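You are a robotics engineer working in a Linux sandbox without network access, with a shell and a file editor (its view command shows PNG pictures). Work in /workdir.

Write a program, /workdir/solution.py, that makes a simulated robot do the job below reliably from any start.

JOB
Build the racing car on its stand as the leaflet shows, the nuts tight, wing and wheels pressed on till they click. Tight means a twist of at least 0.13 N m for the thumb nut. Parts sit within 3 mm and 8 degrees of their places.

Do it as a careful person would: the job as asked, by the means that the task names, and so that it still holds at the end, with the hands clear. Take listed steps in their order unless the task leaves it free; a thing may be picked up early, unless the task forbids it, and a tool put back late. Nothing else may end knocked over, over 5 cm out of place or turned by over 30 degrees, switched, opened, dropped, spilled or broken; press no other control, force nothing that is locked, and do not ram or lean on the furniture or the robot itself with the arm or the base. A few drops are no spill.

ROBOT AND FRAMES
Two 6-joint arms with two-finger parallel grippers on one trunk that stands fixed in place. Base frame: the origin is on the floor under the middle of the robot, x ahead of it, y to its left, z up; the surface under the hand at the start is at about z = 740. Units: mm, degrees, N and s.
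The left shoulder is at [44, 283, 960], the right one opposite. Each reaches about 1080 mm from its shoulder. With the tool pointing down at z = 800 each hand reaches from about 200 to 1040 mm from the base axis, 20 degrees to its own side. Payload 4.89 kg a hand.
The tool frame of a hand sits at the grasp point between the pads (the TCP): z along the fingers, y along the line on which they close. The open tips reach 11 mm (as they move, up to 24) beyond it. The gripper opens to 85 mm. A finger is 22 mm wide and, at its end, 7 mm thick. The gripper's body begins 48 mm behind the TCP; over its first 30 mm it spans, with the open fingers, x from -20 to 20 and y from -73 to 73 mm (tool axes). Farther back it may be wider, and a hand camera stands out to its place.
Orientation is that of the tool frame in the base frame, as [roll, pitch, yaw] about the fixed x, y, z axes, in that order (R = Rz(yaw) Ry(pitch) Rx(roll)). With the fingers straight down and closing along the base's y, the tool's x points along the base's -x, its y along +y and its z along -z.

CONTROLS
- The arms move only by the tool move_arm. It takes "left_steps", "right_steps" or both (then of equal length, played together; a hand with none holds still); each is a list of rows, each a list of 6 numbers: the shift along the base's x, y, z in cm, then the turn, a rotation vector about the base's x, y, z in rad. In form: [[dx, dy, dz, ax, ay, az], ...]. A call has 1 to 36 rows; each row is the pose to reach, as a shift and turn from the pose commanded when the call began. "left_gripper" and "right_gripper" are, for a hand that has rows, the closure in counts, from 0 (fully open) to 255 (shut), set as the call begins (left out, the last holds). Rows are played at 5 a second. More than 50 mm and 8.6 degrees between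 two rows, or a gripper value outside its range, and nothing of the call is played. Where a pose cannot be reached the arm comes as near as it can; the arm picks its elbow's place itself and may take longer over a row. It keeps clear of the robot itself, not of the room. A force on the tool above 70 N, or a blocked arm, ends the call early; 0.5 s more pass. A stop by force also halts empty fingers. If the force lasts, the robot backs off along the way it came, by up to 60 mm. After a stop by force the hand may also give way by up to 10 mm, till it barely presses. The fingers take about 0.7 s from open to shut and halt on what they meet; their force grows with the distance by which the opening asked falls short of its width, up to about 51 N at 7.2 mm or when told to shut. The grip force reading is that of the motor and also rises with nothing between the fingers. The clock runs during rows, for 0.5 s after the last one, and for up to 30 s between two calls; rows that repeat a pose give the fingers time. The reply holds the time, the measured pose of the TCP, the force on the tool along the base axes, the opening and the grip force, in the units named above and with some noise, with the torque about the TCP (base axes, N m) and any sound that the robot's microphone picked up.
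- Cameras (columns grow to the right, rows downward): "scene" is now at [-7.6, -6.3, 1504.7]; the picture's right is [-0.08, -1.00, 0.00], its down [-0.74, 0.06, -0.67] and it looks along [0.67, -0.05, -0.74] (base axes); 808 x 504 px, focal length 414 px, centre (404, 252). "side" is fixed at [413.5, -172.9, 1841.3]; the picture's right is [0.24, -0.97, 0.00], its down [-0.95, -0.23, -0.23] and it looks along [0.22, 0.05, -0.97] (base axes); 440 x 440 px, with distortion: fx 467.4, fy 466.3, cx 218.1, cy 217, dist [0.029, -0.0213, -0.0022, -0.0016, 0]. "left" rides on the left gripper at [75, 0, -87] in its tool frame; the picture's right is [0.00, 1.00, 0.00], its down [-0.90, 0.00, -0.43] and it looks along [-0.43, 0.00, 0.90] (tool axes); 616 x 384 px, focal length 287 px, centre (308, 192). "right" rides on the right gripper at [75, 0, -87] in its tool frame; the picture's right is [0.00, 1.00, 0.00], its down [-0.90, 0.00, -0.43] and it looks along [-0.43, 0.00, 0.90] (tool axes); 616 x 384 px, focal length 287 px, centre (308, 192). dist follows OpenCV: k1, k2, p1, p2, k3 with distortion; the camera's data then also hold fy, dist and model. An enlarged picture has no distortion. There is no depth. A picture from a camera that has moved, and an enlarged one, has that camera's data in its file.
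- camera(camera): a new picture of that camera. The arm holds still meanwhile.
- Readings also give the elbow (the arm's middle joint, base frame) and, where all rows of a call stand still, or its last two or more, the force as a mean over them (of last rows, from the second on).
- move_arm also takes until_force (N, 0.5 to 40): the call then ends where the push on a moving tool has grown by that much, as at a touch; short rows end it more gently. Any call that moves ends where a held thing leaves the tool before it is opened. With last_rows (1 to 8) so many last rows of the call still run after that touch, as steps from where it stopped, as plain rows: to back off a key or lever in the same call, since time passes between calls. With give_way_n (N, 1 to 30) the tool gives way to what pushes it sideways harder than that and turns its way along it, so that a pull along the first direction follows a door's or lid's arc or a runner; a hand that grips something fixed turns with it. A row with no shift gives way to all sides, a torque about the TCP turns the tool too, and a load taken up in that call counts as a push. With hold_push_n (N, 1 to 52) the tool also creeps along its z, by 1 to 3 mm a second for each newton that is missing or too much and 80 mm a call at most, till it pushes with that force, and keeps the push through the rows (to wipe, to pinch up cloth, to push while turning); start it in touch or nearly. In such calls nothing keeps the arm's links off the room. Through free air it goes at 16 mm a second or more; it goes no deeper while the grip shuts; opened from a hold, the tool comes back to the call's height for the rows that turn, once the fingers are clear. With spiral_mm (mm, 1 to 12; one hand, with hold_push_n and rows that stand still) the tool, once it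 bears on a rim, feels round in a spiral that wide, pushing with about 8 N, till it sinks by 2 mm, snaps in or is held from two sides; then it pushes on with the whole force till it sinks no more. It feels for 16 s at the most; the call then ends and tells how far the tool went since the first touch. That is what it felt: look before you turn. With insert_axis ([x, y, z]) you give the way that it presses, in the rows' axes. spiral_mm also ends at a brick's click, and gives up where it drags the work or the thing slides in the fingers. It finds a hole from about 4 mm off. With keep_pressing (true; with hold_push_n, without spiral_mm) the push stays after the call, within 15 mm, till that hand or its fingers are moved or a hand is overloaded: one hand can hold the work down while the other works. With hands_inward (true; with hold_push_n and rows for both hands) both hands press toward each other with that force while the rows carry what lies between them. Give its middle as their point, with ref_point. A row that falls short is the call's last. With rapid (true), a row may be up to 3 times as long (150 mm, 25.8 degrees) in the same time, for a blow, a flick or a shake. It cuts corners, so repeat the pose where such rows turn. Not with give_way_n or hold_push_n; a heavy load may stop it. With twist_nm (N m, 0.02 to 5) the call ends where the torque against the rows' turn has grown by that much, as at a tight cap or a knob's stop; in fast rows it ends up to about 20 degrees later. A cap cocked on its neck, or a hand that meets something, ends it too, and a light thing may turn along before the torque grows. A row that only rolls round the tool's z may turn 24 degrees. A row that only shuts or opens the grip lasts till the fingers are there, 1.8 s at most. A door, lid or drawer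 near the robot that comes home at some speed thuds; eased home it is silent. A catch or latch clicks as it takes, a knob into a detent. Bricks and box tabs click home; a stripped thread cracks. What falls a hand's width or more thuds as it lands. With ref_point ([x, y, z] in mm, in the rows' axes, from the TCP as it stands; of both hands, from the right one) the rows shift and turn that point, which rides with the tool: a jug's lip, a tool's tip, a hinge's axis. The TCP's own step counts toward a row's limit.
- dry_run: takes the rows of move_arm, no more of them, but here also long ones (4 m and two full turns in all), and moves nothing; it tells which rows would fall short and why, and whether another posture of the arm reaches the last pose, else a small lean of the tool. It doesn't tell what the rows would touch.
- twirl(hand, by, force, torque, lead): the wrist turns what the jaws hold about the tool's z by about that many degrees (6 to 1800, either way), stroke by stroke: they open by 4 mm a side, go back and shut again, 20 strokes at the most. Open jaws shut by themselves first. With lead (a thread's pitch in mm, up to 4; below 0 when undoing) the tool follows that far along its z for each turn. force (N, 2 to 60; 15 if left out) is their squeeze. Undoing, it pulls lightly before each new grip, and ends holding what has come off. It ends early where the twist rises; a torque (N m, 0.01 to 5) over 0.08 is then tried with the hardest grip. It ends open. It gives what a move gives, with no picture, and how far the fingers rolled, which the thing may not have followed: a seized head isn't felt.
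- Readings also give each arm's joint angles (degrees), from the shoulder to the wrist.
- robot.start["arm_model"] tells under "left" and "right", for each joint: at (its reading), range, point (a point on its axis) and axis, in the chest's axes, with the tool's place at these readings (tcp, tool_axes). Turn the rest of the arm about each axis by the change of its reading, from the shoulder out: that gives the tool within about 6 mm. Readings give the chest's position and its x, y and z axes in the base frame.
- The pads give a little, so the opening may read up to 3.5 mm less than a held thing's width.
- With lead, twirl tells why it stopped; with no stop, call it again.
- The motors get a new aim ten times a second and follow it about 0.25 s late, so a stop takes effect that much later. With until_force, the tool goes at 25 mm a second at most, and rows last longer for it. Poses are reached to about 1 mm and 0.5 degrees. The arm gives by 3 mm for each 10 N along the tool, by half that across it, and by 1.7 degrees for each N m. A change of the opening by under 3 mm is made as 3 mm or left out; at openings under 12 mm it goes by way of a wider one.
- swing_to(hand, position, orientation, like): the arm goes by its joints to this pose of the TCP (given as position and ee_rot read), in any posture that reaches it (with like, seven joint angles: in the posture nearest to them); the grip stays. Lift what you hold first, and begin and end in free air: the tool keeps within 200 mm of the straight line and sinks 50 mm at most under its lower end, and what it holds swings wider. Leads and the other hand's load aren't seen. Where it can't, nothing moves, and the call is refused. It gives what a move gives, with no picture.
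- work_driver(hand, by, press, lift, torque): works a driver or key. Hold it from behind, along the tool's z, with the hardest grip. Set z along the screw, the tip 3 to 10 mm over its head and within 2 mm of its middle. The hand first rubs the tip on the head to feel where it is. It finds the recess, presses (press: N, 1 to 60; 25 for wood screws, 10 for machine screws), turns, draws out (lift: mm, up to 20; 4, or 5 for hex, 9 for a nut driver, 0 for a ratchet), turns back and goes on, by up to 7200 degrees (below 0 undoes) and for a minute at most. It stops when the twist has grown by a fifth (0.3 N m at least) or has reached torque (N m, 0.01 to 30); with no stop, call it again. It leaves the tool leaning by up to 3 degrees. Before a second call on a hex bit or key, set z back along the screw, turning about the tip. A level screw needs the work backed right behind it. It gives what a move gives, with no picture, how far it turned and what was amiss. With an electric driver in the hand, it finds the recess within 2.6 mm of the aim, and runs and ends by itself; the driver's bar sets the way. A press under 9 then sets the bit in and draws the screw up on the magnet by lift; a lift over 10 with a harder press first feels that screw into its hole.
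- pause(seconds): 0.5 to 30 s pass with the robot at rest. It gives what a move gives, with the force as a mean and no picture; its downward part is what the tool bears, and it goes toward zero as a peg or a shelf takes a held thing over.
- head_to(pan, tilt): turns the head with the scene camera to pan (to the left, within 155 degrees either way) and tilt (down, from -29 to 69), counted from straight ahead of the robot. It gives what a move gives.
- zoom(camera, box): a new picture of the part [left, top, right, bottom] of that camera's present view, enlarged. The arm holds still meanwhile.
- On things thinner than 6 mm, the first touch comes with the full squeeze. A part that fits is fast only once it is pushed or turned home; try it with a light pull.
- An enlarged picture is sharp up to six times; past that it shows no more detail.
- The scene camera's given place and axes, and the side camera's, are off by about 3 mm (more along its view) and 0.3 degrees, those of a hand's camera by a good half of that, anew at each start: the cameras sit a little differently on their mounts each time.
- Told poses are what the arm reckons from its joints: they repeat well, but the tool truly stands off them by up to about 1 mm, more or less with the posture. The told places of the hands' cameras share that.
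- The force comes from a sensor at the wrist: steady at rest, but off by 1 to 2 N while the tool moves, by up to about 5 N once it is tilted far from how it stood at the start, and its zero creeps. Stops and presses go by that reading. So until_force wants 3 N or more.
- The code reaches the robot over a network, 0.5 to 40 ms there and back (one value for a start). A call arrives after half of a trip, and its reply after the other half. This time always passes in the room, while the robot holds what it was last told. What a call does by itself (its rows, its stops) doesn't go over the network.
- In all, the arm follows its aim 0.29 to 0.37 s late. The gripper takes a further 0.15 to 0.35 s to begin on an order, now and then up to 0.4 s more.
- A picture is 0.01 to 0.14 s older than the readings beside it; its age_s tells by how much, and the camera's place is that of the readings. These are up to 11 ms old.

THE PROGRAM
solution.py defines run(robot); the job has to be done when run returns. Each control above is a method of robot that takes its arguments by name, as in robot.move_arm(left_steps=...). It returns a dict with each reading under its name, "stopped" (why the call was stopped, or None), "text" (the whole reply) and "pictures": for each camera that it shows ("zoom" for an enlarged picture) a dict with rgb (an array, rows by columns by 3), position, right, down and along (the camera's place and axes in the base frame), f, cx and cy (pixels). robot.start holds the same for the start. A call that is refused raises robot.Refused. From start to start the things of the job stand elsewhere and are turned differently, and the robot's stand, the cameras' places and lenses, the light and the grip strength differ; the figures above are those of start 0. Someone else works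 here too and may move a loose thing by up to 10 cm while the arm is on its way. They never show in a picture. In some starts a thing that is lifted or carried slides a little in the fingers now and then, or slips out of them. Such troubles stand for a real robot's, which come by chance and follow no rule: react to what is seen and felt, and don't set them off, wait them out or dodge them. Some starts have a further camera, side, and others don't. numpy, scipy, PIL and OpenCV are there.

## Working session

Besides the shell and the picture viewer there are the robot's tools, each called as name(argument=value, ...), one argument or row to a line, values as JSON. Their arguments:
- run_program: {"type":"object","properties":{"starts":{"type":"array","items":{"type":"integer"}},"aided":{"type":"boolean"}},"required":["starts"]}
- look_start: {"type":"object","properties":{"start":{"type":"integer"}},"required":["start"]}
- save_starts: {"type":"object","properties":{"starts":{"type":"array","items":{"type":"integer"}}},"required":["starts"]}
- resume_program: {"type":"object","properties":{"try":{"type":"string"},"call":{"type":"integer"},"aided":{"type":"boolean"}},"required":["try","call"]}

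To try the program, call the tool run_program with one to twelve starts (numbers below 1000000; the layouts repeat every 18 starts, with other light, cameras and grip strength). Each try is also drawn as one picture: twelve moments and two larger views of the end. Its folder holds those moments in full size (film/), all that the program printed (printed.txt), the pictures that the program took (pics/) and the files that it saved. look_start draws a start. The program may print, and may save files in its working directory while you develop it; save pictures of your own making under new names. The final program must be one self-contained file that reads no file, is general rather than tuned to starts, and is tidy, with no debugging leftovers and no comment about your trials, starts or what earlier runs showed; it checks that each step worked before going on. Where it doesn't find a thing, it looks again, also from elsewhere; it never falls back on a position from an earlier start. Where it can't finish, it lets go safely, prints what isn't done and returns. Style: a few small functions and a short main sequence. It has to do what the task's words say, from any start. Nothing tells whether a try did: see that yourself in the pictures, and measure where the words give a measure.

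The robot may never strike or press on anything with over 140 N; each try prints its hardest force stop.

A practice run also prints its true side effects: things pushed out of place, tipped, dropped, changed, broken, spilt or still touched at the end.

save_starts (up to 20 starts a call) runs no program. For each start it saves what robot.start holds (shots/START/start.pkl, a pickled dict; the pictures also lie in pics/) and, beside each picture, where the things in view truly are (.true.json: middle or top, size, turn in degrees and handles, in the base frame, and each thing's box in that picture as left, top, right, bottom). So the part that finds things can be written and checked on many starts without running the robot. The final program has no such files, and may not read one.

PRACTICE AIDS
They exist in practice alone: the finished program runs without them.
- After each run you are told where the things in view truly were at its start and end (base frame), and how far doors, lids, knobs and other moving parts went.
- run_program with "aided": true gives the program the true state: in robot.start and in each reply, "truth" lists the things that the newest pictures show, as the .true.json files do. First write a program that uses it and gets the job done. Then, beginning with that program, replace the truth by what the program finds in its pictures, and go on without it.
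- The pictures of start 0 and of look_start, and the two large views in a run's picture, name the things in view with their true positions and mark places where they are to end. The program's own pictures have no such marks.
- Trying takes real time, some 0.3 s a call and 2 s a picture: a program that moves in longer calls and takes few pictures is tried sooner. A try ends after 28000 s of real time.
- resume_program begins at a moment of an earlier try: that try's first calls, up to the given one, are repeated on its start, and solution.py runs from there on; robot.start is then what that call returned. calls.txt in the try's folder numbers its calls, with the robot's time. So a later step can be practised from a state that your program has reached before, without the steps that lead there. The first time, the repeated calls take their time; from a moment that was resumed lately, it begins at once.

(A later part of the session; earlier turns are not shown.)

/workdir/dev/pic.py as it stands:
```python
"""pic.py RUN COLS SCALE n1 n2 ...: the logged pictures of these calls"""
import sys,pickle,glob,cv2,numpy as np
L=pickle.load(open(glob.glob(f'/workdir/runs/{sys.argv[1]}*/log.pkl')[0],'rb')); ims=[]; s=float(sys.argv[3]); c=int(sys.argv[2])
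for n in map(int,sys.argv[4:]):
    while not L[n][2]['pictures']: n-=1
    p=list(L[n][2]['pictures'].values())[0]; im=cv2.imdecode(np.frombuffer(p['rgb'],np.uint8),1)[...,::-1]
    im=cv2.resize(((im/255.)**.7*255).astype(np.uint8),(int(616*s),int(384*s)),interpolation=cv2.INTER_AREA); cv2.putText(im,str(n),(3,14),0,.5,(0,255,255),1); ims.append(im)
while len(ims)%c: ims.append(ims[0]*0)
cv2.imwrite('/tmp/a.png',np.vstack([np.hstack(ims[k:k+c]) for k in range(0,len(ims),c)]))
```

```bash
cd /workdir/dev; grep -v '  car\|  hold\|  sq\|STATE\|  feel\|spot .* \[\] ' ../runs/053_start92/log.txt | cut -c1-220 | sed 's/  */ /g; s/array//g' | awk 'NR>30' | head -120
```

```text
[130 209s] confirm chassis 0 True 0.58 v2 [418.1 -39.5 700. 90. ] moved [0.5 0. ] true-est [-1.1 -0.1 1. ] yaw 0.0 tilt 0
[132 214s] plan motor aside ('right', 0, 0, ([ 0. , 0. , 12.5]), ([ 498., -220., 740., 90.])) 0.8s
[136 223s] last look motor True 0.84 [0.3 0.2] true-est [-0.3 -0. -0.1] yaw 97.0 tilt 0
[140 231s] picked motor 43.9
[153 251s] confirm motor 0 True 0.79 v2 [ 497.6 -219.9 740. 90.1] moved [0.4 0.1] true-est [-0.6 -0.1 -0. ] yaw -180.0 tilt 0
[155 254s] plan receiver aside ('right', 0, 0, ([0. , 0. , 3.5]), ([318., -40., 740., 0.])) 0.5s
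[159 262s] last look receiver True 0.75 [1.1 0.4] true-est [-1.1 -0.4 -0.2] yaw -6.0 tilt 0
[163 271s] picked receiver 22.1
[176 290s] confirm receiver 0 True 0.72 v2 [317.2 -38.8 740. -0.2] moved [0.8 0.2] true-est [-0.2 -0.2 -0.2] yaw -90.0 tilt 0
[178 295s] plan bumper aside ('left', 0, 0, ([ 0. , -38.5, 6. ]), ([ 398., -220., 740., -90.])) 0.6s
[182 303s] last look bumper True 0.79 [0.7 0.2] true-est [ 0.2 -0.5 -0.2] yaw -170.0 tilt 0
[186 311s] picked bumper 20.1
[200 337s] confirm bumper 0 True 0.82 v2 [ 397.8 -219.8 740. -90. ] moved [0.4 0. ] true-est [-0.8 -0.2 -0.2] yaw 180.0 tilt 0
[202 340s] plan controller aside ('right', 0, 0, ([0., 0., 4.]), ([598., 60., 740., 0.])) 0.5s
[206 349s] last look controller True 0.71 [0.1 0.3] true-est [-0.8 -0.1 -0.4] yaw -73.0 tilt 0
[210 357s] picked controller 25.8
[223 376s] confirm controller 0 True 0.69 v2 [597.5 60.8 740. 0.3] moved [0.3 0.3] true-est [-0.5 -0.8 -0.4] yaw -90.0 tilt 0
[223 376s] plan chassis seat ('right', 0, 0, ([-12. , -3.5, 45. ]), ([618., -40., 740., 0.])) 0.0s
[227 382s] last look chassis True 0.51 [0.2 0.2] true-est [-0.8 -0.1 1. ] yaw 0.0 tilt 0
[231 390s] picked chassis 20.1
[232 394s] ! move_arm ['stopped in row 18 (right hand): the held thing left the tool; the commanded pose is now the measured one']
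[232 394s] TROUBLE Setback: the chassis slipped out of the fingers. ['seat_chassis', 'insert', 'insert', 'travel', 'follow', 'check_load']
[238 402s] confirm chassis 0 True 0.55 v2 [617.7 -40.8 740.9 -0.7] moved [0.8 0.7] true-est [-0.2 0.5 1.1] yaw -91.0 tilt 2
[238 402s] plan controller seat ('left', 0, 0, ([0., 0., 7.]), ([645., -66., 784., -1.])) 0.2s
[242 413s] last look controller True 0.67 [0.4 0.6] true-est [-0.2 -0.8 -0.4] yaw -90.0 tilt 0
[246 421s] picked controller 25.8
[249 430s] DROPPED controller [ 701.5 75.1 820.1 -108.4]
[249 430s] TROUBLE Setback: dropped on purpose. ['fit', 'insert']
[255 439s] askew 0.11 [765.5 59.8 761.8 -88.9 -86.8 55.8] 9s
[255 439s] confirm controller 53 False 0.06 v2 [ 701.5 75.1 752.6 -108.4] moved [0. 0.] true-est [-116.1 50.2 -6.5] yaw 146.0 tilt 90
[260 452s] spot controller [[597.0, 142.0, 753.0, -33.0]] 3.2s
[266 467s] confirm controller 90 True 0.66 v2 [595.8 142.7 752.9 -34.4] moved [1.9 1.6] true-est [ 0.6 -0.4 0.1] yaw 146.0 tilt 90
[266 467s] plan controller seat None 0.7s
[268 472s] plan controller over [('left', 0, 60, ([ 0. , 9. , 11.4])), ('right', 60, 30, ([-0. , -0.8, 14.3]))] 1.0s
[272 481s] last look controller True 0.66 [0.3 0.5] true-est [ 0.5 -0.6 0.1] yaw 146.0 tilt 90
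[276 489s] picked controller 23.1
[289 516s] picked controller 29.9
[296 526s] left -0.99 [-0.35 0.4 0. ]
[301 531s] SEAT controller True 3 0.48 [-1.6 0.5 0. 0.3 2.9 -0. ] true-est [-1.4 0. -0.6] yaw 89.0 tilt 2
[301 531s] plan receiver seat ('right', 0, 2, ([0. , 0. , 9.5]), ([605., -66., 786., -1.])) 0.1s
[305 539s] last look receiver True 0.77 [0.4 0.2] true-est [-0.6 -0.1 -0.2] yaw -90.0 tilt 0
[309 547s] picked receiver 22.1
[312 556s] DROPPED receiver [ 452.4 -263.9 830.4 140.3]
[312 556s] TROUBLE Setback: dropped on purpose. ['fit', 'insert']
[318 566s] askew 0.16 [ 436.1 -227.4 748.3 61.4 -62.8 -104.2] 9s
[318 566s] confirm receiver 58 False 0.16 v2 [ 452.4 -263.9 753.9 140.3] moved [0. 0.] true-est [ 94.6 -41.3 -7.8] yaw -17.0 tilt 90
[323 579s] spot receiver [[548.0, -298.0, 740.0, -107.0]] 3.1s
[329 590s] confirm receiver 90 True 0.62 v2 [ 554.1 -300. 750.8 -105.1] moved [12.8 90. ] true-est [-1.2 -0.4 0.2] yaw -17.0 tilt 90
[329 590s] plan receiver seat None 0.2s
[331 596s] plan receiver over [('right', 0, 45, ([-0. , -9. , 12.5])), ('left', 45, 2, ([0. , 0. , 9.5]))] 0.5s
[335 603s] last look receiver True 0.48 [0.1 0.2] true-est [-1.2 -0.3 0.2] yaw -17.0 tilt 90
[339 611s] picked receiver 29.9
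[351 635s] picked receiver 22.1
[358 648s] left -0.02 [-0.08 0.25 0. ]
[369 663s] SEAT receiver True 9 0.39 [ 0. 0.7 0.8 0.2 -0.2 0.2] true-est [0.3 0.5 1.3] yaw 89.0 tilt 178
[369 663s] plan servo seat ('right', 0, 2, ([ 0., 0., 10.]), ([561., -65., 785., -1.])) 0.3s
[374 675s] last look servo True 0.80 [0.3 0.2] true-est [-1. -0. 0.3] yaw 51.0 tilt 0
[378 683s] picked servo 16.0
[381 694s] DROPPED servo [ 416.6 -121.6 805.6 -17.8]
[381 694s] TROUBLE Setback: dropped on purpose. ['fit', 'insert']
[387 704s] askew 0.26 [ 468.2 -80.5 785.4 -67.1 -139.5 75.6] 9s
[387 704s] confirm servo 51 False 0.21 v2 [ 416.6 -121.6 754.6 -17.8] moved [0. 0.] true-est [ 87.4 30.1 -15. ] yaw -73.0 tilt 90
[392 718s] spot servo [[508.0, -93.0, 748.0, -131.0]] 5.1s
[398 734s] confirm servo 90 True 0.71 v2 [ 506.4 -93. 747.9 -130.6] moved [1.1 0. ] true-est [-0.7 -0.1 0.1] yaw -73.0 tilt 90
[398 734s] plan servo seat None 0.1s
[400 738s] plan servo over [('right', 30, 45, ([12.5, -0.9, 13.8])), ('left', 54, 15, ([-5.2, -0. , 11.4]))] 1.1s
[404 746s] last look servo True 0.60 [0.7 0.5] true-est [-1. -0.6 0.1] yaw -73.0 tilt 90
[408 754s] picked servo 27.9
[421 781s] picked servo 16.0
[427 794s] left -0.36 [0.6 0.31 0. ]
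[432 798s] SEAT servo True 3 0.79 [ 1.4 -0.1 0.4 -0.2 -1.9 -0.1] true-est [ 0.3 -0.5 0.8] yaw -91.0 tilt 2
[432 798s] plan motor seat ('right', 0, 2, ([ 0. , 0. , 15.5]), ([687., -42., 785., -1.])) 0.2s
[436 810s] last look motor True 0.83 [0.2 0.1] true-est [-0.5 0. -0. ] yaw -180.0 tilt 0
[440 818s] picked motor 43.9
[443 826s] DROPPED motor [ 489.4 -272.1 830.4 31.7]
[443 826s] TROUBLE Setback: dropped on purpose. ['fit', 'insert']
[452 842s] askew 0.38 [ 524.8 -318.4 759.2 -34.3 -53.4 7.3] 6s
[452 842s] confirm motor 45 False 0.33 v3 [ 489.4 -272.1 755.4 31.7] moved [0. 0.] true-est [ 15.4 -51. -2.5] yaw -37.0 tilt 90
[457 854s] spot motor [[503.0, -320.0, 740.0, 51.0]] 1.1s
[463 864s] confirm motor 90 True 0.69 v2 [ 501.7 -338.2 762. 132.1] moved [ 28.2 115. ] true-est [-0.4 -0.5 -0. ] yaw -37.0 tilt 90
[463 864s] plan motor seat None 1.3s
[465 869s] plan motor over [('right', 0, 45, ([ 0., 9., 13.])), ('left', 45, 2, ([ 0. , 0. , 15.5]))] 1.1s
[469 877s] last look motor True 0.61 [0.6 2.4] true-est [-0.2 -0.5 -0. ] yaw -37.0 tilt 90
[473 885s] picked motor 26.5
[485 909s] picked motor 43.9
[494 921s] left 0.36 [-0.04 -0.07 0. ]
[505 934s] SEAT motor True 9 0.43 [-0.5 -0.3 -1.3 0.2 -1.1 0.3] true-est [-0.4 -0.8 -1.5] yaw -91.0 tilt 90
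[505 934s] plan battery seat ('left', 0, 2, ([0., 0., 9.]), ([604., -17., 783., -1.])) 0.4s
[509 941s] last look battery True 0.84 [0.1 0. ] true-est [ 0.2 -0.1 0.1] yaw 63.0 tilt 0
[513 949s] picked battery 34.0
[516 958s] DROPPED battery [563.1 194.5 817.7 114.9]
[516 958s] TROUBLE Setback: dropped on purpose. ['fit', 'insert']
[522 968s] confirm battery 0 True 0.79 v2 [552.6 172.8 740. 78.3] moved [48.1 62.9] true-est [0.4 0.2 0. ] yaw 168.0 tilt 0
[522 968s] plan battery seat None 6.6s
[524 979s] plan battery aside None 1.4s
[525 979s] plan strap aside ('left', 0, 0, ([-12. , 0. , 8.5]), ([438., -40., 740., -90.])) 0.8s
[529 988s] last look strap True 0.84 [2.9 1.3] true-est [-0.4 -0.4 -0.2] yaw -134.0 tilt 0
[533 996s] picked strap 11.9
[547 1020s] confirm strap 0 True 0.75 v2 [437.6 -39.4 740. -90.1] moved [0.2 0.1] true-est [-0.6 -0.6 -0.3] yaw 180.0 tilt 0
[547 1020s] plan battery seat None 7.1s
[549 1031s] plan battery aside None 1.3s
[549 1031s] TROUBLE Setback: the battery cannot be got at. ['fit', 'fetch']
[549 1031s] plan battery seat None 6.8s
[550 1031s] plan battery aside None 1.4s
[550 1031s] TROUBLE Setback: the battery cannot be got at. ['fit', 'fetch']
[553 1044s] confirm aerial 0 True 0.62 v1 [ 604.6 -258.4 748. 0.4] moved [0.1 0.2] true-est [-0.6 0.4 -0. ] yaw -117.0 tilt 0
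[559 1052s] confirm bumper 0 True 0.84 v2 [ 397.9 -219.6 740. -90.1] moved [0.2 0.1] true-est [-0.9 -0.4 -0.2] yaw 180.0 tilt 0
[562 1057s] confirm wing 0 True 0.78 v1 [ 610.8 -188.3 740. 90.4] moved [0.4 0. ] true-est [-0.8 0.3 -0.1] yaw 0.0 tilt 0
[565 1060s] confirm thumb nut 0 True 0.71 v1 [ 698.9 -167.6 740. 0.6] moved [0.2 1.2] true-est [-0.9 -0.4 -0.5] yaw -131.0 tilt 0
[568 1062s] confirm thumb nut 0 True 0.70 v1 [ 662.6 -124.8 740. -4.9] moved [0.1 0.5] true-est [-0.6 -0.2 -0.5] yaw -63.0 tilt 0
[574 1070s] confirm strap 0 True 0.84 v2 [437.8 -39. 740. 89.6] moved [ 0.4 179.7] true-est [-0.8 -1. -0.3] yaw 180.0 tilt 0
[577 1075s] confirm wheel 0 True 0.68 v1 [492.5 126.7 776. -5.3] moved [0.3 0.1] true-est [-0.5 -0.7 0. ] yaw 174.0 tilt 90
[580 1078s] confirm wheel 0 True 0.68 v1 [408.9 135.6 776. -5. ] moved [0.3 0.2] true-est [ 0.1 -0.6 0. ] yaw 174.0 tilt 90
[587 1090s] confirm battery 0 True 0.72 v2 [553. 172.9 740. 78.3] moved [0.5 0. ] true-est [-0. 0.1 0. ] yaw 168.0 tilt 0
[590 1093s] confirm wheel 0 True 0.61 v1 [498.8 194.2 776. 176.8] moved [0.7 2.4] true-est [ 0.2 -0.2 0. ] yaw -5.0 tilt 90
[593 1096s] confirm wheel 0 True 0.65 v1 [415.7 202.8 776. 172.2] moved [0.3 2.2] true-est [ 0.3 0.2 -0. ] yaw -6.0 tilt 90
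[593 1096s] plan battery seat None 7.6s
[595 1107s] plan battery aside None 1.6s
[595 1107s] TROUBLE Setback: the battery cannot be got at. ['fit', 'fetch']
[595 1107s] plan battery seat None 8.2s
```

```bash
cd /workdir/dev && grep -v '  car\|  hold\|  sq\|STATE\|  feel\|spot .* \[\] ' ../runs/053_start98/log.txt | cut -c1-200 | sed 's/  */ /g; s/array//g' | awk 'NR>26' | head -130
```

```text
[89 136s] confirm strap 0 True 0.55 v3 [821.9 406.3 740. 102.3] moved [3.7 0.4] true-est [ 1.1 -0.3 -0.2] yaw 12.0 tilt 0
[91 139s] plan thumb nut aside ('left', 15, 15, ([0.8, 0. , 4.1]), ([418., 70., 740., -30.])) 3.0s
[92 139s] plan bumper aside ('right', 0, 0, ([ 0. , -38.5, 6. ]), ([418., 30., 740., 0.])) 0.6s
[92 139s] plan controller seat ('left', 0, 0, ([0., 0., 7.]), ([646., 85., 784., -0.])) 0.4s
[96 150s] last look controller False 0.00 [1.4 0.6] true-est [ 61.3 -63.3 -0.4] yaw -124.0 tilt 0
[96 150s] TROUBLE Setback: the controller is no longer where it was. ['fit', 'fetch', 'pick']
[102 158s] askew 0.01 [ 695.2 228.9 794.1 -38.7 -146.7 -82.5] 6s
[102 158s] confirm controller 0 False 0.00 v2 [691.7 237.3 740. 143.9] moved [0. 0.] true-est [ 61.3 -63.3 -0.4] yaw -124.0 tilt 0
[107 168s] spot controller [[756.0, 173.0, 740.0, 144.0]] 0.9s
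[116 188s] askew 0.58 [752.3 174.5 739.6 0.3 0.7 145.4] 7s
[116 188s] confirm controller 0 True 0.59 v3 [752.4 174.7 740. 145.3] moved [4.5 1.3] true-est [ 0.6 -0.7 -0.4] yaw -124.0 tilt 0
[116 188s] plan controller seat ('left', 30, 30, ([-0. , -0.8, 14.3]), ([646., 85., 784., -0.])) 1.9s
[120 205s] last look controller False 0.40 [0.3 0.3] true-est [ 0.6 -0.7 -0.4] yaw -124.0 tilt 0
[120 205s] TROUBLE Setback: the controller is no longer where it was. ['fit', 'fetch', 'pick']
[129 225s] askew 0.58 [752.3 174.3 739.4 0.1 0.8 145.4] 7s
[129 225s] confirm controller 0 True 0.58 v3 [752.2 174.5 740. 145.5] moved [0.3 0.1] true-est [ 0.8 -0.5 -0.4] yaw -124.0 tilt 0
[129 225s] plan controller seat ('left', 30, 30, ([-0. , -0.8, 14.3]), ([646., 85., 784., -0.])) 2.1s
[133 242s] last look controller False 0.42 [0.2 0.1] true-est [ 0.8 -0.5 -0.4] yaw -124.0 tilt 0
[133 242s] TROUBLE Setback: the controller is no longer where it was. ['fit', 'fetch', 'pick']
[137 251s] confirm aerial 0 True 0.55 v1 [677. -78.5 748. 12.6] moved [0.3 1.5] true-est [-1. 0.5 0. ] yaw -125.0 tilt 0
[140 254s] confirm wing 0 True 0.73 v1 [ 755.2 -173.2 740. 176.9] moved [0.2 0. ] true-est [-1.2 0.8 -0.1] yaw 87.0 tilt 0
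[143 257s] confirm thumb nut 0 True 0.71 v1 [551.1 -98.8 740. 0.5] moved [0.3 0.4] true-est [-1.1 -0.2 -0.5] yaw 109.0 tilt 0
[146 260s] confirm motor 0 True 0.75 v1 [565.2 -14.4 740. 101.1] moved [0.1 0. ] true-est [-1.2 0.4 -0. ] yaw -169.0 tilt 0
[149 263s] confirm receiver 0 True 0.72 v1 [648.5 31.9 740. 0.5] moved [0. 0.1] true-est [-1.5 0.1 -0.2] yaw -89.0 tilt 0
[152 267s] confirm thumb nut 0 True 0.67 v1 [526.8 33. 740. 8.6] moved [0.1 0.7] true-est [-0.8 -0. -0.5] yaw 115.0 tilt 0
[155 270s] confirm bumper 0 True 0.82 v1 [480.9 39.5 740. 169.8] moved [0.1 0. ] true-est [-0.9 -0.5 -0.2] yaw -100.0 tilt 0
[158 272s] confirm servo 0 True 0.72 v1 [393.5 124.5 740. 8.1] moved [0.2 0. ] true-est [-0.5 -1.1 0.4] yaw -82.0 tilt 0
[168 296s] askew 0.58 [752.1 174.4 739.1 0.3 0.9 145.4] 7s
[168 296s] confirm controller 0 True 0.56 v3 [752.1 174.7 740. 145.5] moved [0.2 0.1] true-est [ 0.9 -0.7 -0.4] yaw -124.0 tilt 0
[171 307s] confirm wheel 0 True 0.67 v1 [503.8 216. 776. 25.8] moved [1.8 0.1] true-est [0.2 1. 0. ] yaw -154.0 tilt 90
[174 310s] confirm wheel 0 True 0.67 v1 [579.2 252.8 776. 25.7] moved [1.9 0.1] true-est [0.8 0.2 0. ] yaw -154.0 tilt 90
[180 319s] confirm wheel 0 True 0.62 v2 [ 472.9 278.6 776. -154.3] moved [0.4 0.2] true-est [ 1.1 -0.6 0. ] yaw 26.0 tilt 90
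[183 322s] confirm wheel 0 True 0.60 v1 [ 548.7 315.3 776. -152.7] moved [0.2 0.4] true-est [ 1.3 -0.3 0. ] yaw 26.0 tilt 90
[186 325s] confirm battery 0 True 0.70 v1 [729.7 342.7 740. 82.2] moved [0.2 0. ] true-est [ 1.3 -0.7 0.1] yaw -8.0 tilt 0
[195 341s] confirm strap 0 True 0.51 v3 [821.7 406.2 740. 102.3] moved [0.3 0. ] true-est [ 1.3 -0.2 -0.2] yaw 12.0 tilt 0
[195 341s] plan controller seat ('left', 30, 30, ([-0. , -0.8, 14.3]), ([646., 85., 784., -0.])) 2.0s
[199 352s] last look controller False 0.41 [0.5 0.1] true-est [ 0.9 -0.7 -0.4] yaw -124.0 tilt 0
[199 352s] TROUBLE Setback: the controller is no longer where it was. ['fit', 'fetch', 'pick']
[208 372s] askew 0.58 [752.3 174.3 739.6 0.2 1.1 145.4] 9s
[208 372s] confirm controller 0 True 0.60 v3 [752.4 174.7 740. 145.5] moved [0.3 0. ] true-est [ 0.6 -0.7 -0.4] yaw -124.0 tilt 0
[208 372s] plan controller seat ('left', 30, 30, ([-0. , -0.8, 14.3]), ([646., 85., 784., -0.])) 2.7s
[212 392s] last look controller False 0.41 [0.2 0. ] true-est [ 0.6 -0.7 -0.4] yaw -124.0 tilt 0
[212 392s] TROUBLE Setback: the controller is no longer where it was. ['fit', 'fetch', 'pick']
[221 413s] askew 0.58 [752.3 174.3 738.9 0.2 1.2 145.5] 9s
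[221 413s] confirm controller 0 True 0.54 v3 [752.2 174.5 740. 145.4] moved [0.3 0.1] true-est [ 0.8 -0.5 -0.4] yaw -124.0 tilt 0
[221 413s] plan controller seat ('left', 30, 30, ([-0. , -0.8, 14.3]), ([646., 85., 784., -0.])) 2.6s
[225 433s] last look controller False 0.41 [0.2 0.1] true-est [ 0.8 -0.5 -0.4] yaw -124.0 tilt 0
[225 433s] TROUBLE Setback: the controller is no longer where it was. ['fit', 'fetch', 'pick']
[225 433s] GIVEN UP controller
[234 454s] askew 0.58 [752.3 174.5 739.2 0.1 1. 145.5] 9s
[234 454s] confirm controller 0 True 0.55 v3 [752.2 174.6 740. 145.5] moved [0.1 0. ] true-est [ 0.8 -0.6 -0.4] yaw -124.0 tilt 0
[234 454s] plan receiver seat ('left', 0, 0, ([0. , 0. , 9.5]), ([606., 85., 784., -0.])) 0.5s
[238 476s] last look receiver True 0.62 [2.3 0.2] true-est [ 0.6 -0.9 -0.2] yaw -89.0 tilt 0
[242 484s] picked receiver 29.9
[245 493s] DROPPED receiver [364. 166.6 831.6 -73.2]
[245 493s] TROUBLE Setback: dropped on purpose. ['fit', 'insert']
[251 502s] confirm receiver 180 True 0.69 v2 [327.6 178.3 758.4 62. ] moved [ 38.6 132.9] true-est [ 1.4 -0.3 -0.2] yaw -28.0 tilt 180
[251 502s] plan receiver seat None 0.1s
[253 508s] plan receiver over None 0.8s
[253 508s] plan receiver over None 0.8s
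[254 508s] plan receiver aside ('right', 30, 60, ([ 0. , 0.8, 11.2]), ([418., 50., 751., 180.])) 1.1s
[258 520s] last look receiver True 0.82 [0.6 0.3] true-est [ 0.9 -0.7 -0.2] yaw -28.0 tilt 180
[262 528s] picked receiver 29.9
[275 555s] confirm receiver 90 True 0.71 v2 [418.4 50.2 750.9 -0.3] moved [ 0.5 180. ] true-est [-0.5 -0.4 0.1] yaw 90.0 tilt 90
[275 555s] plan receiver seat None 0.7s
[277 562s] plan receiver over [('left', 0, 45, ([ 0. , 9. , 12.5])), ('right', 45, 0, ([0. , 0. , 9.5]))] 0.6s
[281 570s] last look receiver True 0.68 [1.1 0. ] true-est [ 0.4 -0.9 0.1] yaw 90.0 tilt 90
[285 578s] picked receiver 29.9
[298 608s] picked receiver 22.0
[306 623s] left 0.46 [0.43 0.08 0. ]
[311 627s] SEAT receiver True 3 0.70 [ 0.8 -0.5 1.5 -0.8 -0.6 -0.5] true-est [-0. 0.2 -0.2] yaw -90.0 tilt 0
[311 627s] plan servo seat ('left', 0, 0, ([ 0., 0., 10.]), ([561., 85., 784., -0.])) 0.4s
[316 641s] last look servo True 0.71 [1.9 0.1] true-est [ 1.4 -1. 0.4] yaw -82.0 tilt 0
[320 649s] picked servo 16.1
[323 658s] DROPPED servo [ 425.9 -35.9 794.9 -114.9]
[323 658s] TROUBLE Setback: dropped on purpose. ['fit', 'insert']
[332 674s] askew 0.21 [452.9 17.1 723.7 -16.9 47.2 -79.6] 9s
[332 674s] confirm servo 50 False 0.21 v3 [ 425.9 -35.9 748.4 -114.9] moved [0. 0.] true-est [ 61. -26.9 0.5] yaw 145.0 tilt 90
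[337 688s] spot servo [[506.0, -68.0, 740.0, 55.0]] 0.6s
[343 698s] confirm servo 90 True 0.60 v2 [ 509.4 -53.4 757. -155.4] moved [ 22.9 179.6] true-est [-0.8 0. 0.1] yaw 145.0 tilt 90
[343 698s] plan servo seat ('left', 60, 30, ([ 3. , 0. , 13.8]), ([561., 85., 784., -0.])) 0.8s
[348 713s] last look servo False 0.47 [1. 0.] true-est [-0.8 0. 0.1] yaw 145.0 tilt 90
[348 713s] TROUBLE Setback: the servo is no longer where it was. ['fit', 'fetch', 'pick']
[357 729s] confirm servo 90 True 0.60 v3 [508.6 -52.8 756.9 27.5] moved [1. 0.1] true-est [ 0.1 -0.7 0.1] yaw 145.0 tilt 90
[357 729s] plan servo seat ('right', 45, 45, ([ 2.1, 0. , 16.9]), ([561., 85., 784., -0.])) 0.7s
[362 742s] last look servo False 0.43 [1.4 0.1] true-est [ 0.1 -0.7 0.1] yaw 145.0 tilt 90
[362 742s] TROUBLE Setback: the servo is no longer where it was. ['fit', 'fetch', 'pick']
[365 746s] confirm aerial 0 True 0.54 v1 [677.1 -77.8 748. -2.2] moved [ 0.7 14.8] true-est [-1.1 -0.2 0. ] yaw -125.0 tilt 0
[368 749s] confirm wing 0 True 0.70 v1 [ 755.2 -172.9 740. 176.9] moved [0.3 0. ] true-est [-1.2 0.6 -0.1] yaw 87.0 tilt 0
[371 752s] confirm thumb nut 0 True 0.70 v1 [551.3 -98.7 740. 10.9] moved [ 0.2 10.4] true-est [-1.3 -0.3 -0.5] yaw 109.0 tilt 0
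[380 769s] confirm servo 90 True 0.61 v3 [ 509.3 -53.4 757. -141.1] moved [0.9 0.3] true-est [-0.7 0.1 0.1] yaw 145.0 tilt 90
[383 776s] confirm motor 0 True 0.75 v1 [565.1 -14.5 740. 101.1] moved [0.1 0. ] true-est [-1.1 0.5 -0. ] yaw -169.0 tilt 0
[386 780s] confirm thumb nut 0 True 0.66 v1 [526.8 33. 740. 8.2] moved [0. 0.5] true-est [-0.8 -0. -0.5] yaw 115.0 tilt 0
[389 782s] confirm bumper 0 True 0.82 v1 [480.9 39.8 740. 169.8] moved [0.3 0. ] true-est [-0.9 -0.8 -0.2] yaw -100.0 tilt 0
[399 805s] askew 0.58 [752.2 174.5 739.1 0.3 1.2 145.5] 6s
[399 805s] confirm controller 0 True 0.55 v3 [752.2 174.6 740. 145.3] moved [0. 0.1] true-est [ 0.8 -0.6 -0.4] yaw -124.0 tilt 0
[402 816s] confirm wheel 0 True 0.68 v1 [503.4 216. 776. 25.5] moved [0.3 0.3] true-est [0.6 1. 0. ] yaw -154.0 tilt 90
[405 818s] confirm wheel 0 True 0.67 v1 [579.2 252.8 776. 25.5] moved [0. 0.2] true-est [0.8 0.2 0. ] yaw -154.0 tilt 90
[411 828s] confirm wheel 0 True 0.62 v2 [ 472.7 278.9 776. -153.8] moved [0.4 0.5] true-est [ 1.3 -0.9 0. ] yaw 26.0 tilt 90
[414 830s] confirm wheel 0 True 0.61 v1 [ 548.8 315.2 776. -153.1] moved [0.2 0.4] true-est [ 1.2 -0.2 0. ] yaw 26.0 tilt 90
[417 834s] confirm battery 0 True 0.71 v1 [729.9 342.9 740. 82.2] moved [0.2 0. ] true-est [ 1.1 -0.9 0.1] yaw -8.0 tilt 0
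[420 837s] confirm strap 0 True 0.70 v1 [821.5 406.5 740. 102.3] moved [0.4 0. ] true-est [ 1.5 -0.5 -0.2] yaw 12.0 tilt 0
[420 837s] plan servo seat ('left', 60, 30, ([ 0.5, 0. , 18.1]), ([561., 85., 784., -0.])) 0.5s
[424 846s] last look servo True 0.49 [1.1 0.2] true-est [-0.1 -0.9 0.1] yaw 145.0 tilt 90
[428 854s] picked servo 16.1
[436 868s] left 0.34 [0.27 0.03 0. ]
[441 873s] SEAT servo True 3 0.55 [-0.2 0.1 0.4 0.7 0.3 -0.6] true-est [ 0.6 -0.4 0.8] yaw -90.0 tilt 0
[441 873s] plan motor seat ('left', 0, 0, ([ 0. , 0. , 15.5]), ([686., 110., 784., 0.])) 0.8s
[444 880s] last look motor True 0.69 [2. 0.2] true-est [ 0.4 -0.8 -0. ] yaw -169.0 tilt 0
[448 888s] picked motor 44.0
[451 898s] ! move_arm ['heard: thud']
[451 898s] DROPPED motor [359.2 -59.3 811.7 164.9]
[451 898s] TROUBLE Setback: dropped on purpose. ['fit', 'insert']
[461 923s] askew 0.38 [385.3 -42.3 700.7 88. -37.1 -77.7] 7s
[461 923s] confirm motor 61 False 0.38 v3 [359.2 -59.3 757.7 164.9] moved [0. 0.] true-est [-220.8 191.6 -696. ] yaw -54.0 tilt 90
[555 1082s] TROUBLE Setback: HOPELESS the motor cannot be found. ['fit', 'fetch', 'search']
[555 1082s] GIVEN UP motor
[555 1082s] plan battery seat ('left', 0, 0, ([0., 0., 9.]), ([602., 134., 782., 0.])) 0.5s
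[559 1089s] last look battery True 0.75 [0.9 0.1] true-est [ 0.4 -0.3 0.1] yaw -8.0 tilt 0
[563 1097s] picked battery 34.1
[566 1106s] DROPPED battery [393.5 28.1 822.5 59.4]
[566 1106s] TROUBLE Setback: dropped on purpose. ['fit', 'insert']
[576 1125s] askew 0.48 [ 425.1 5.5 769.7 -142.1 -67.7 -58.7] 8s
[576 1125s] confirm battery 47 False 0.48 v3 [393.5 28.1 777.5 59.4] moved [0. 0.] true-est [ 56.8 -7. -33.9] yaw 129.0 tilt 180
[581 1138s] spot battery [[620.0, 518.0, 762.0, 39.0]] 2.4s
[590 1157s] askew 0.47 [ 640.3 571.5 685.8 125. -122.9 -40.1] 8s
[590 1157s] confirm battery 180 False 0.47 v3 [619.6 518.4 761.9 39. ] moved [0. 0.] true-est [-175.6 -502.4 0.1] yaw 129.0 tilt 180
[600 1187s] askew 0.46 [702.2 268.2 429.7 -45.1 25.1 71. ] 8s
[600 1187s] confirm battery 0 False 0.46 v2 [662. 135. 789. 0.] moved [0. 0.] true-est [-218. -119. -49.] yaw 129.0 tilt 180
[610 1215s] askew 0.36 [795.2 56.9 799.6 56.5 112.2 -47.4] 8s
```

```bash
cd /workdir/dev; python3 pic.py 053_start92 4 0.7 326 329 335 361 366 369 460 463 469 497 502 505; cp /tmp/a.png /tmp/b.png; python3 pic.py 053_start98 4 0.7 110 113 116 120 570 573 576 348; grep -h "last look.*False" ../runs/04[5-9]*/log.txt ../runs/05[01]*/log.txt ../runs/025*/log.txt| cut -c1-140
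```

```text
[416 648s] last look thumb nut False 0.36 [0.2 0.8] true-est [ 0.2  0.6 -0.4] yaw 144.0 tilt 0
[215 343s] last look thumb nut False 0.40 [1.3 0.7] true-est [-0.8 -0.1 -0.4] yaw -9.0 tilt 0
[1162 2836s] last look battery False 0.27 [0.9 0.3] true-est [  99.8 -338.6  -25.3] yaw 58.0 tilt 0
[168 294s] last look wing False 0.01 [3.5 2.1] true-est [-35.3 -74.1  -0. ] yaw -95.0 tilt 0
[176 303s] last look thumb nut False 0.00 [1.1 0.1] true-est [-58.6  75.7  -0.5] yaw 169.0 tilt 0
[384 632s] last look battery False 0.01 [1.3 0.8] true-est [-60.9 -57.5   0.1] yaw 29.0 tilt 0
```

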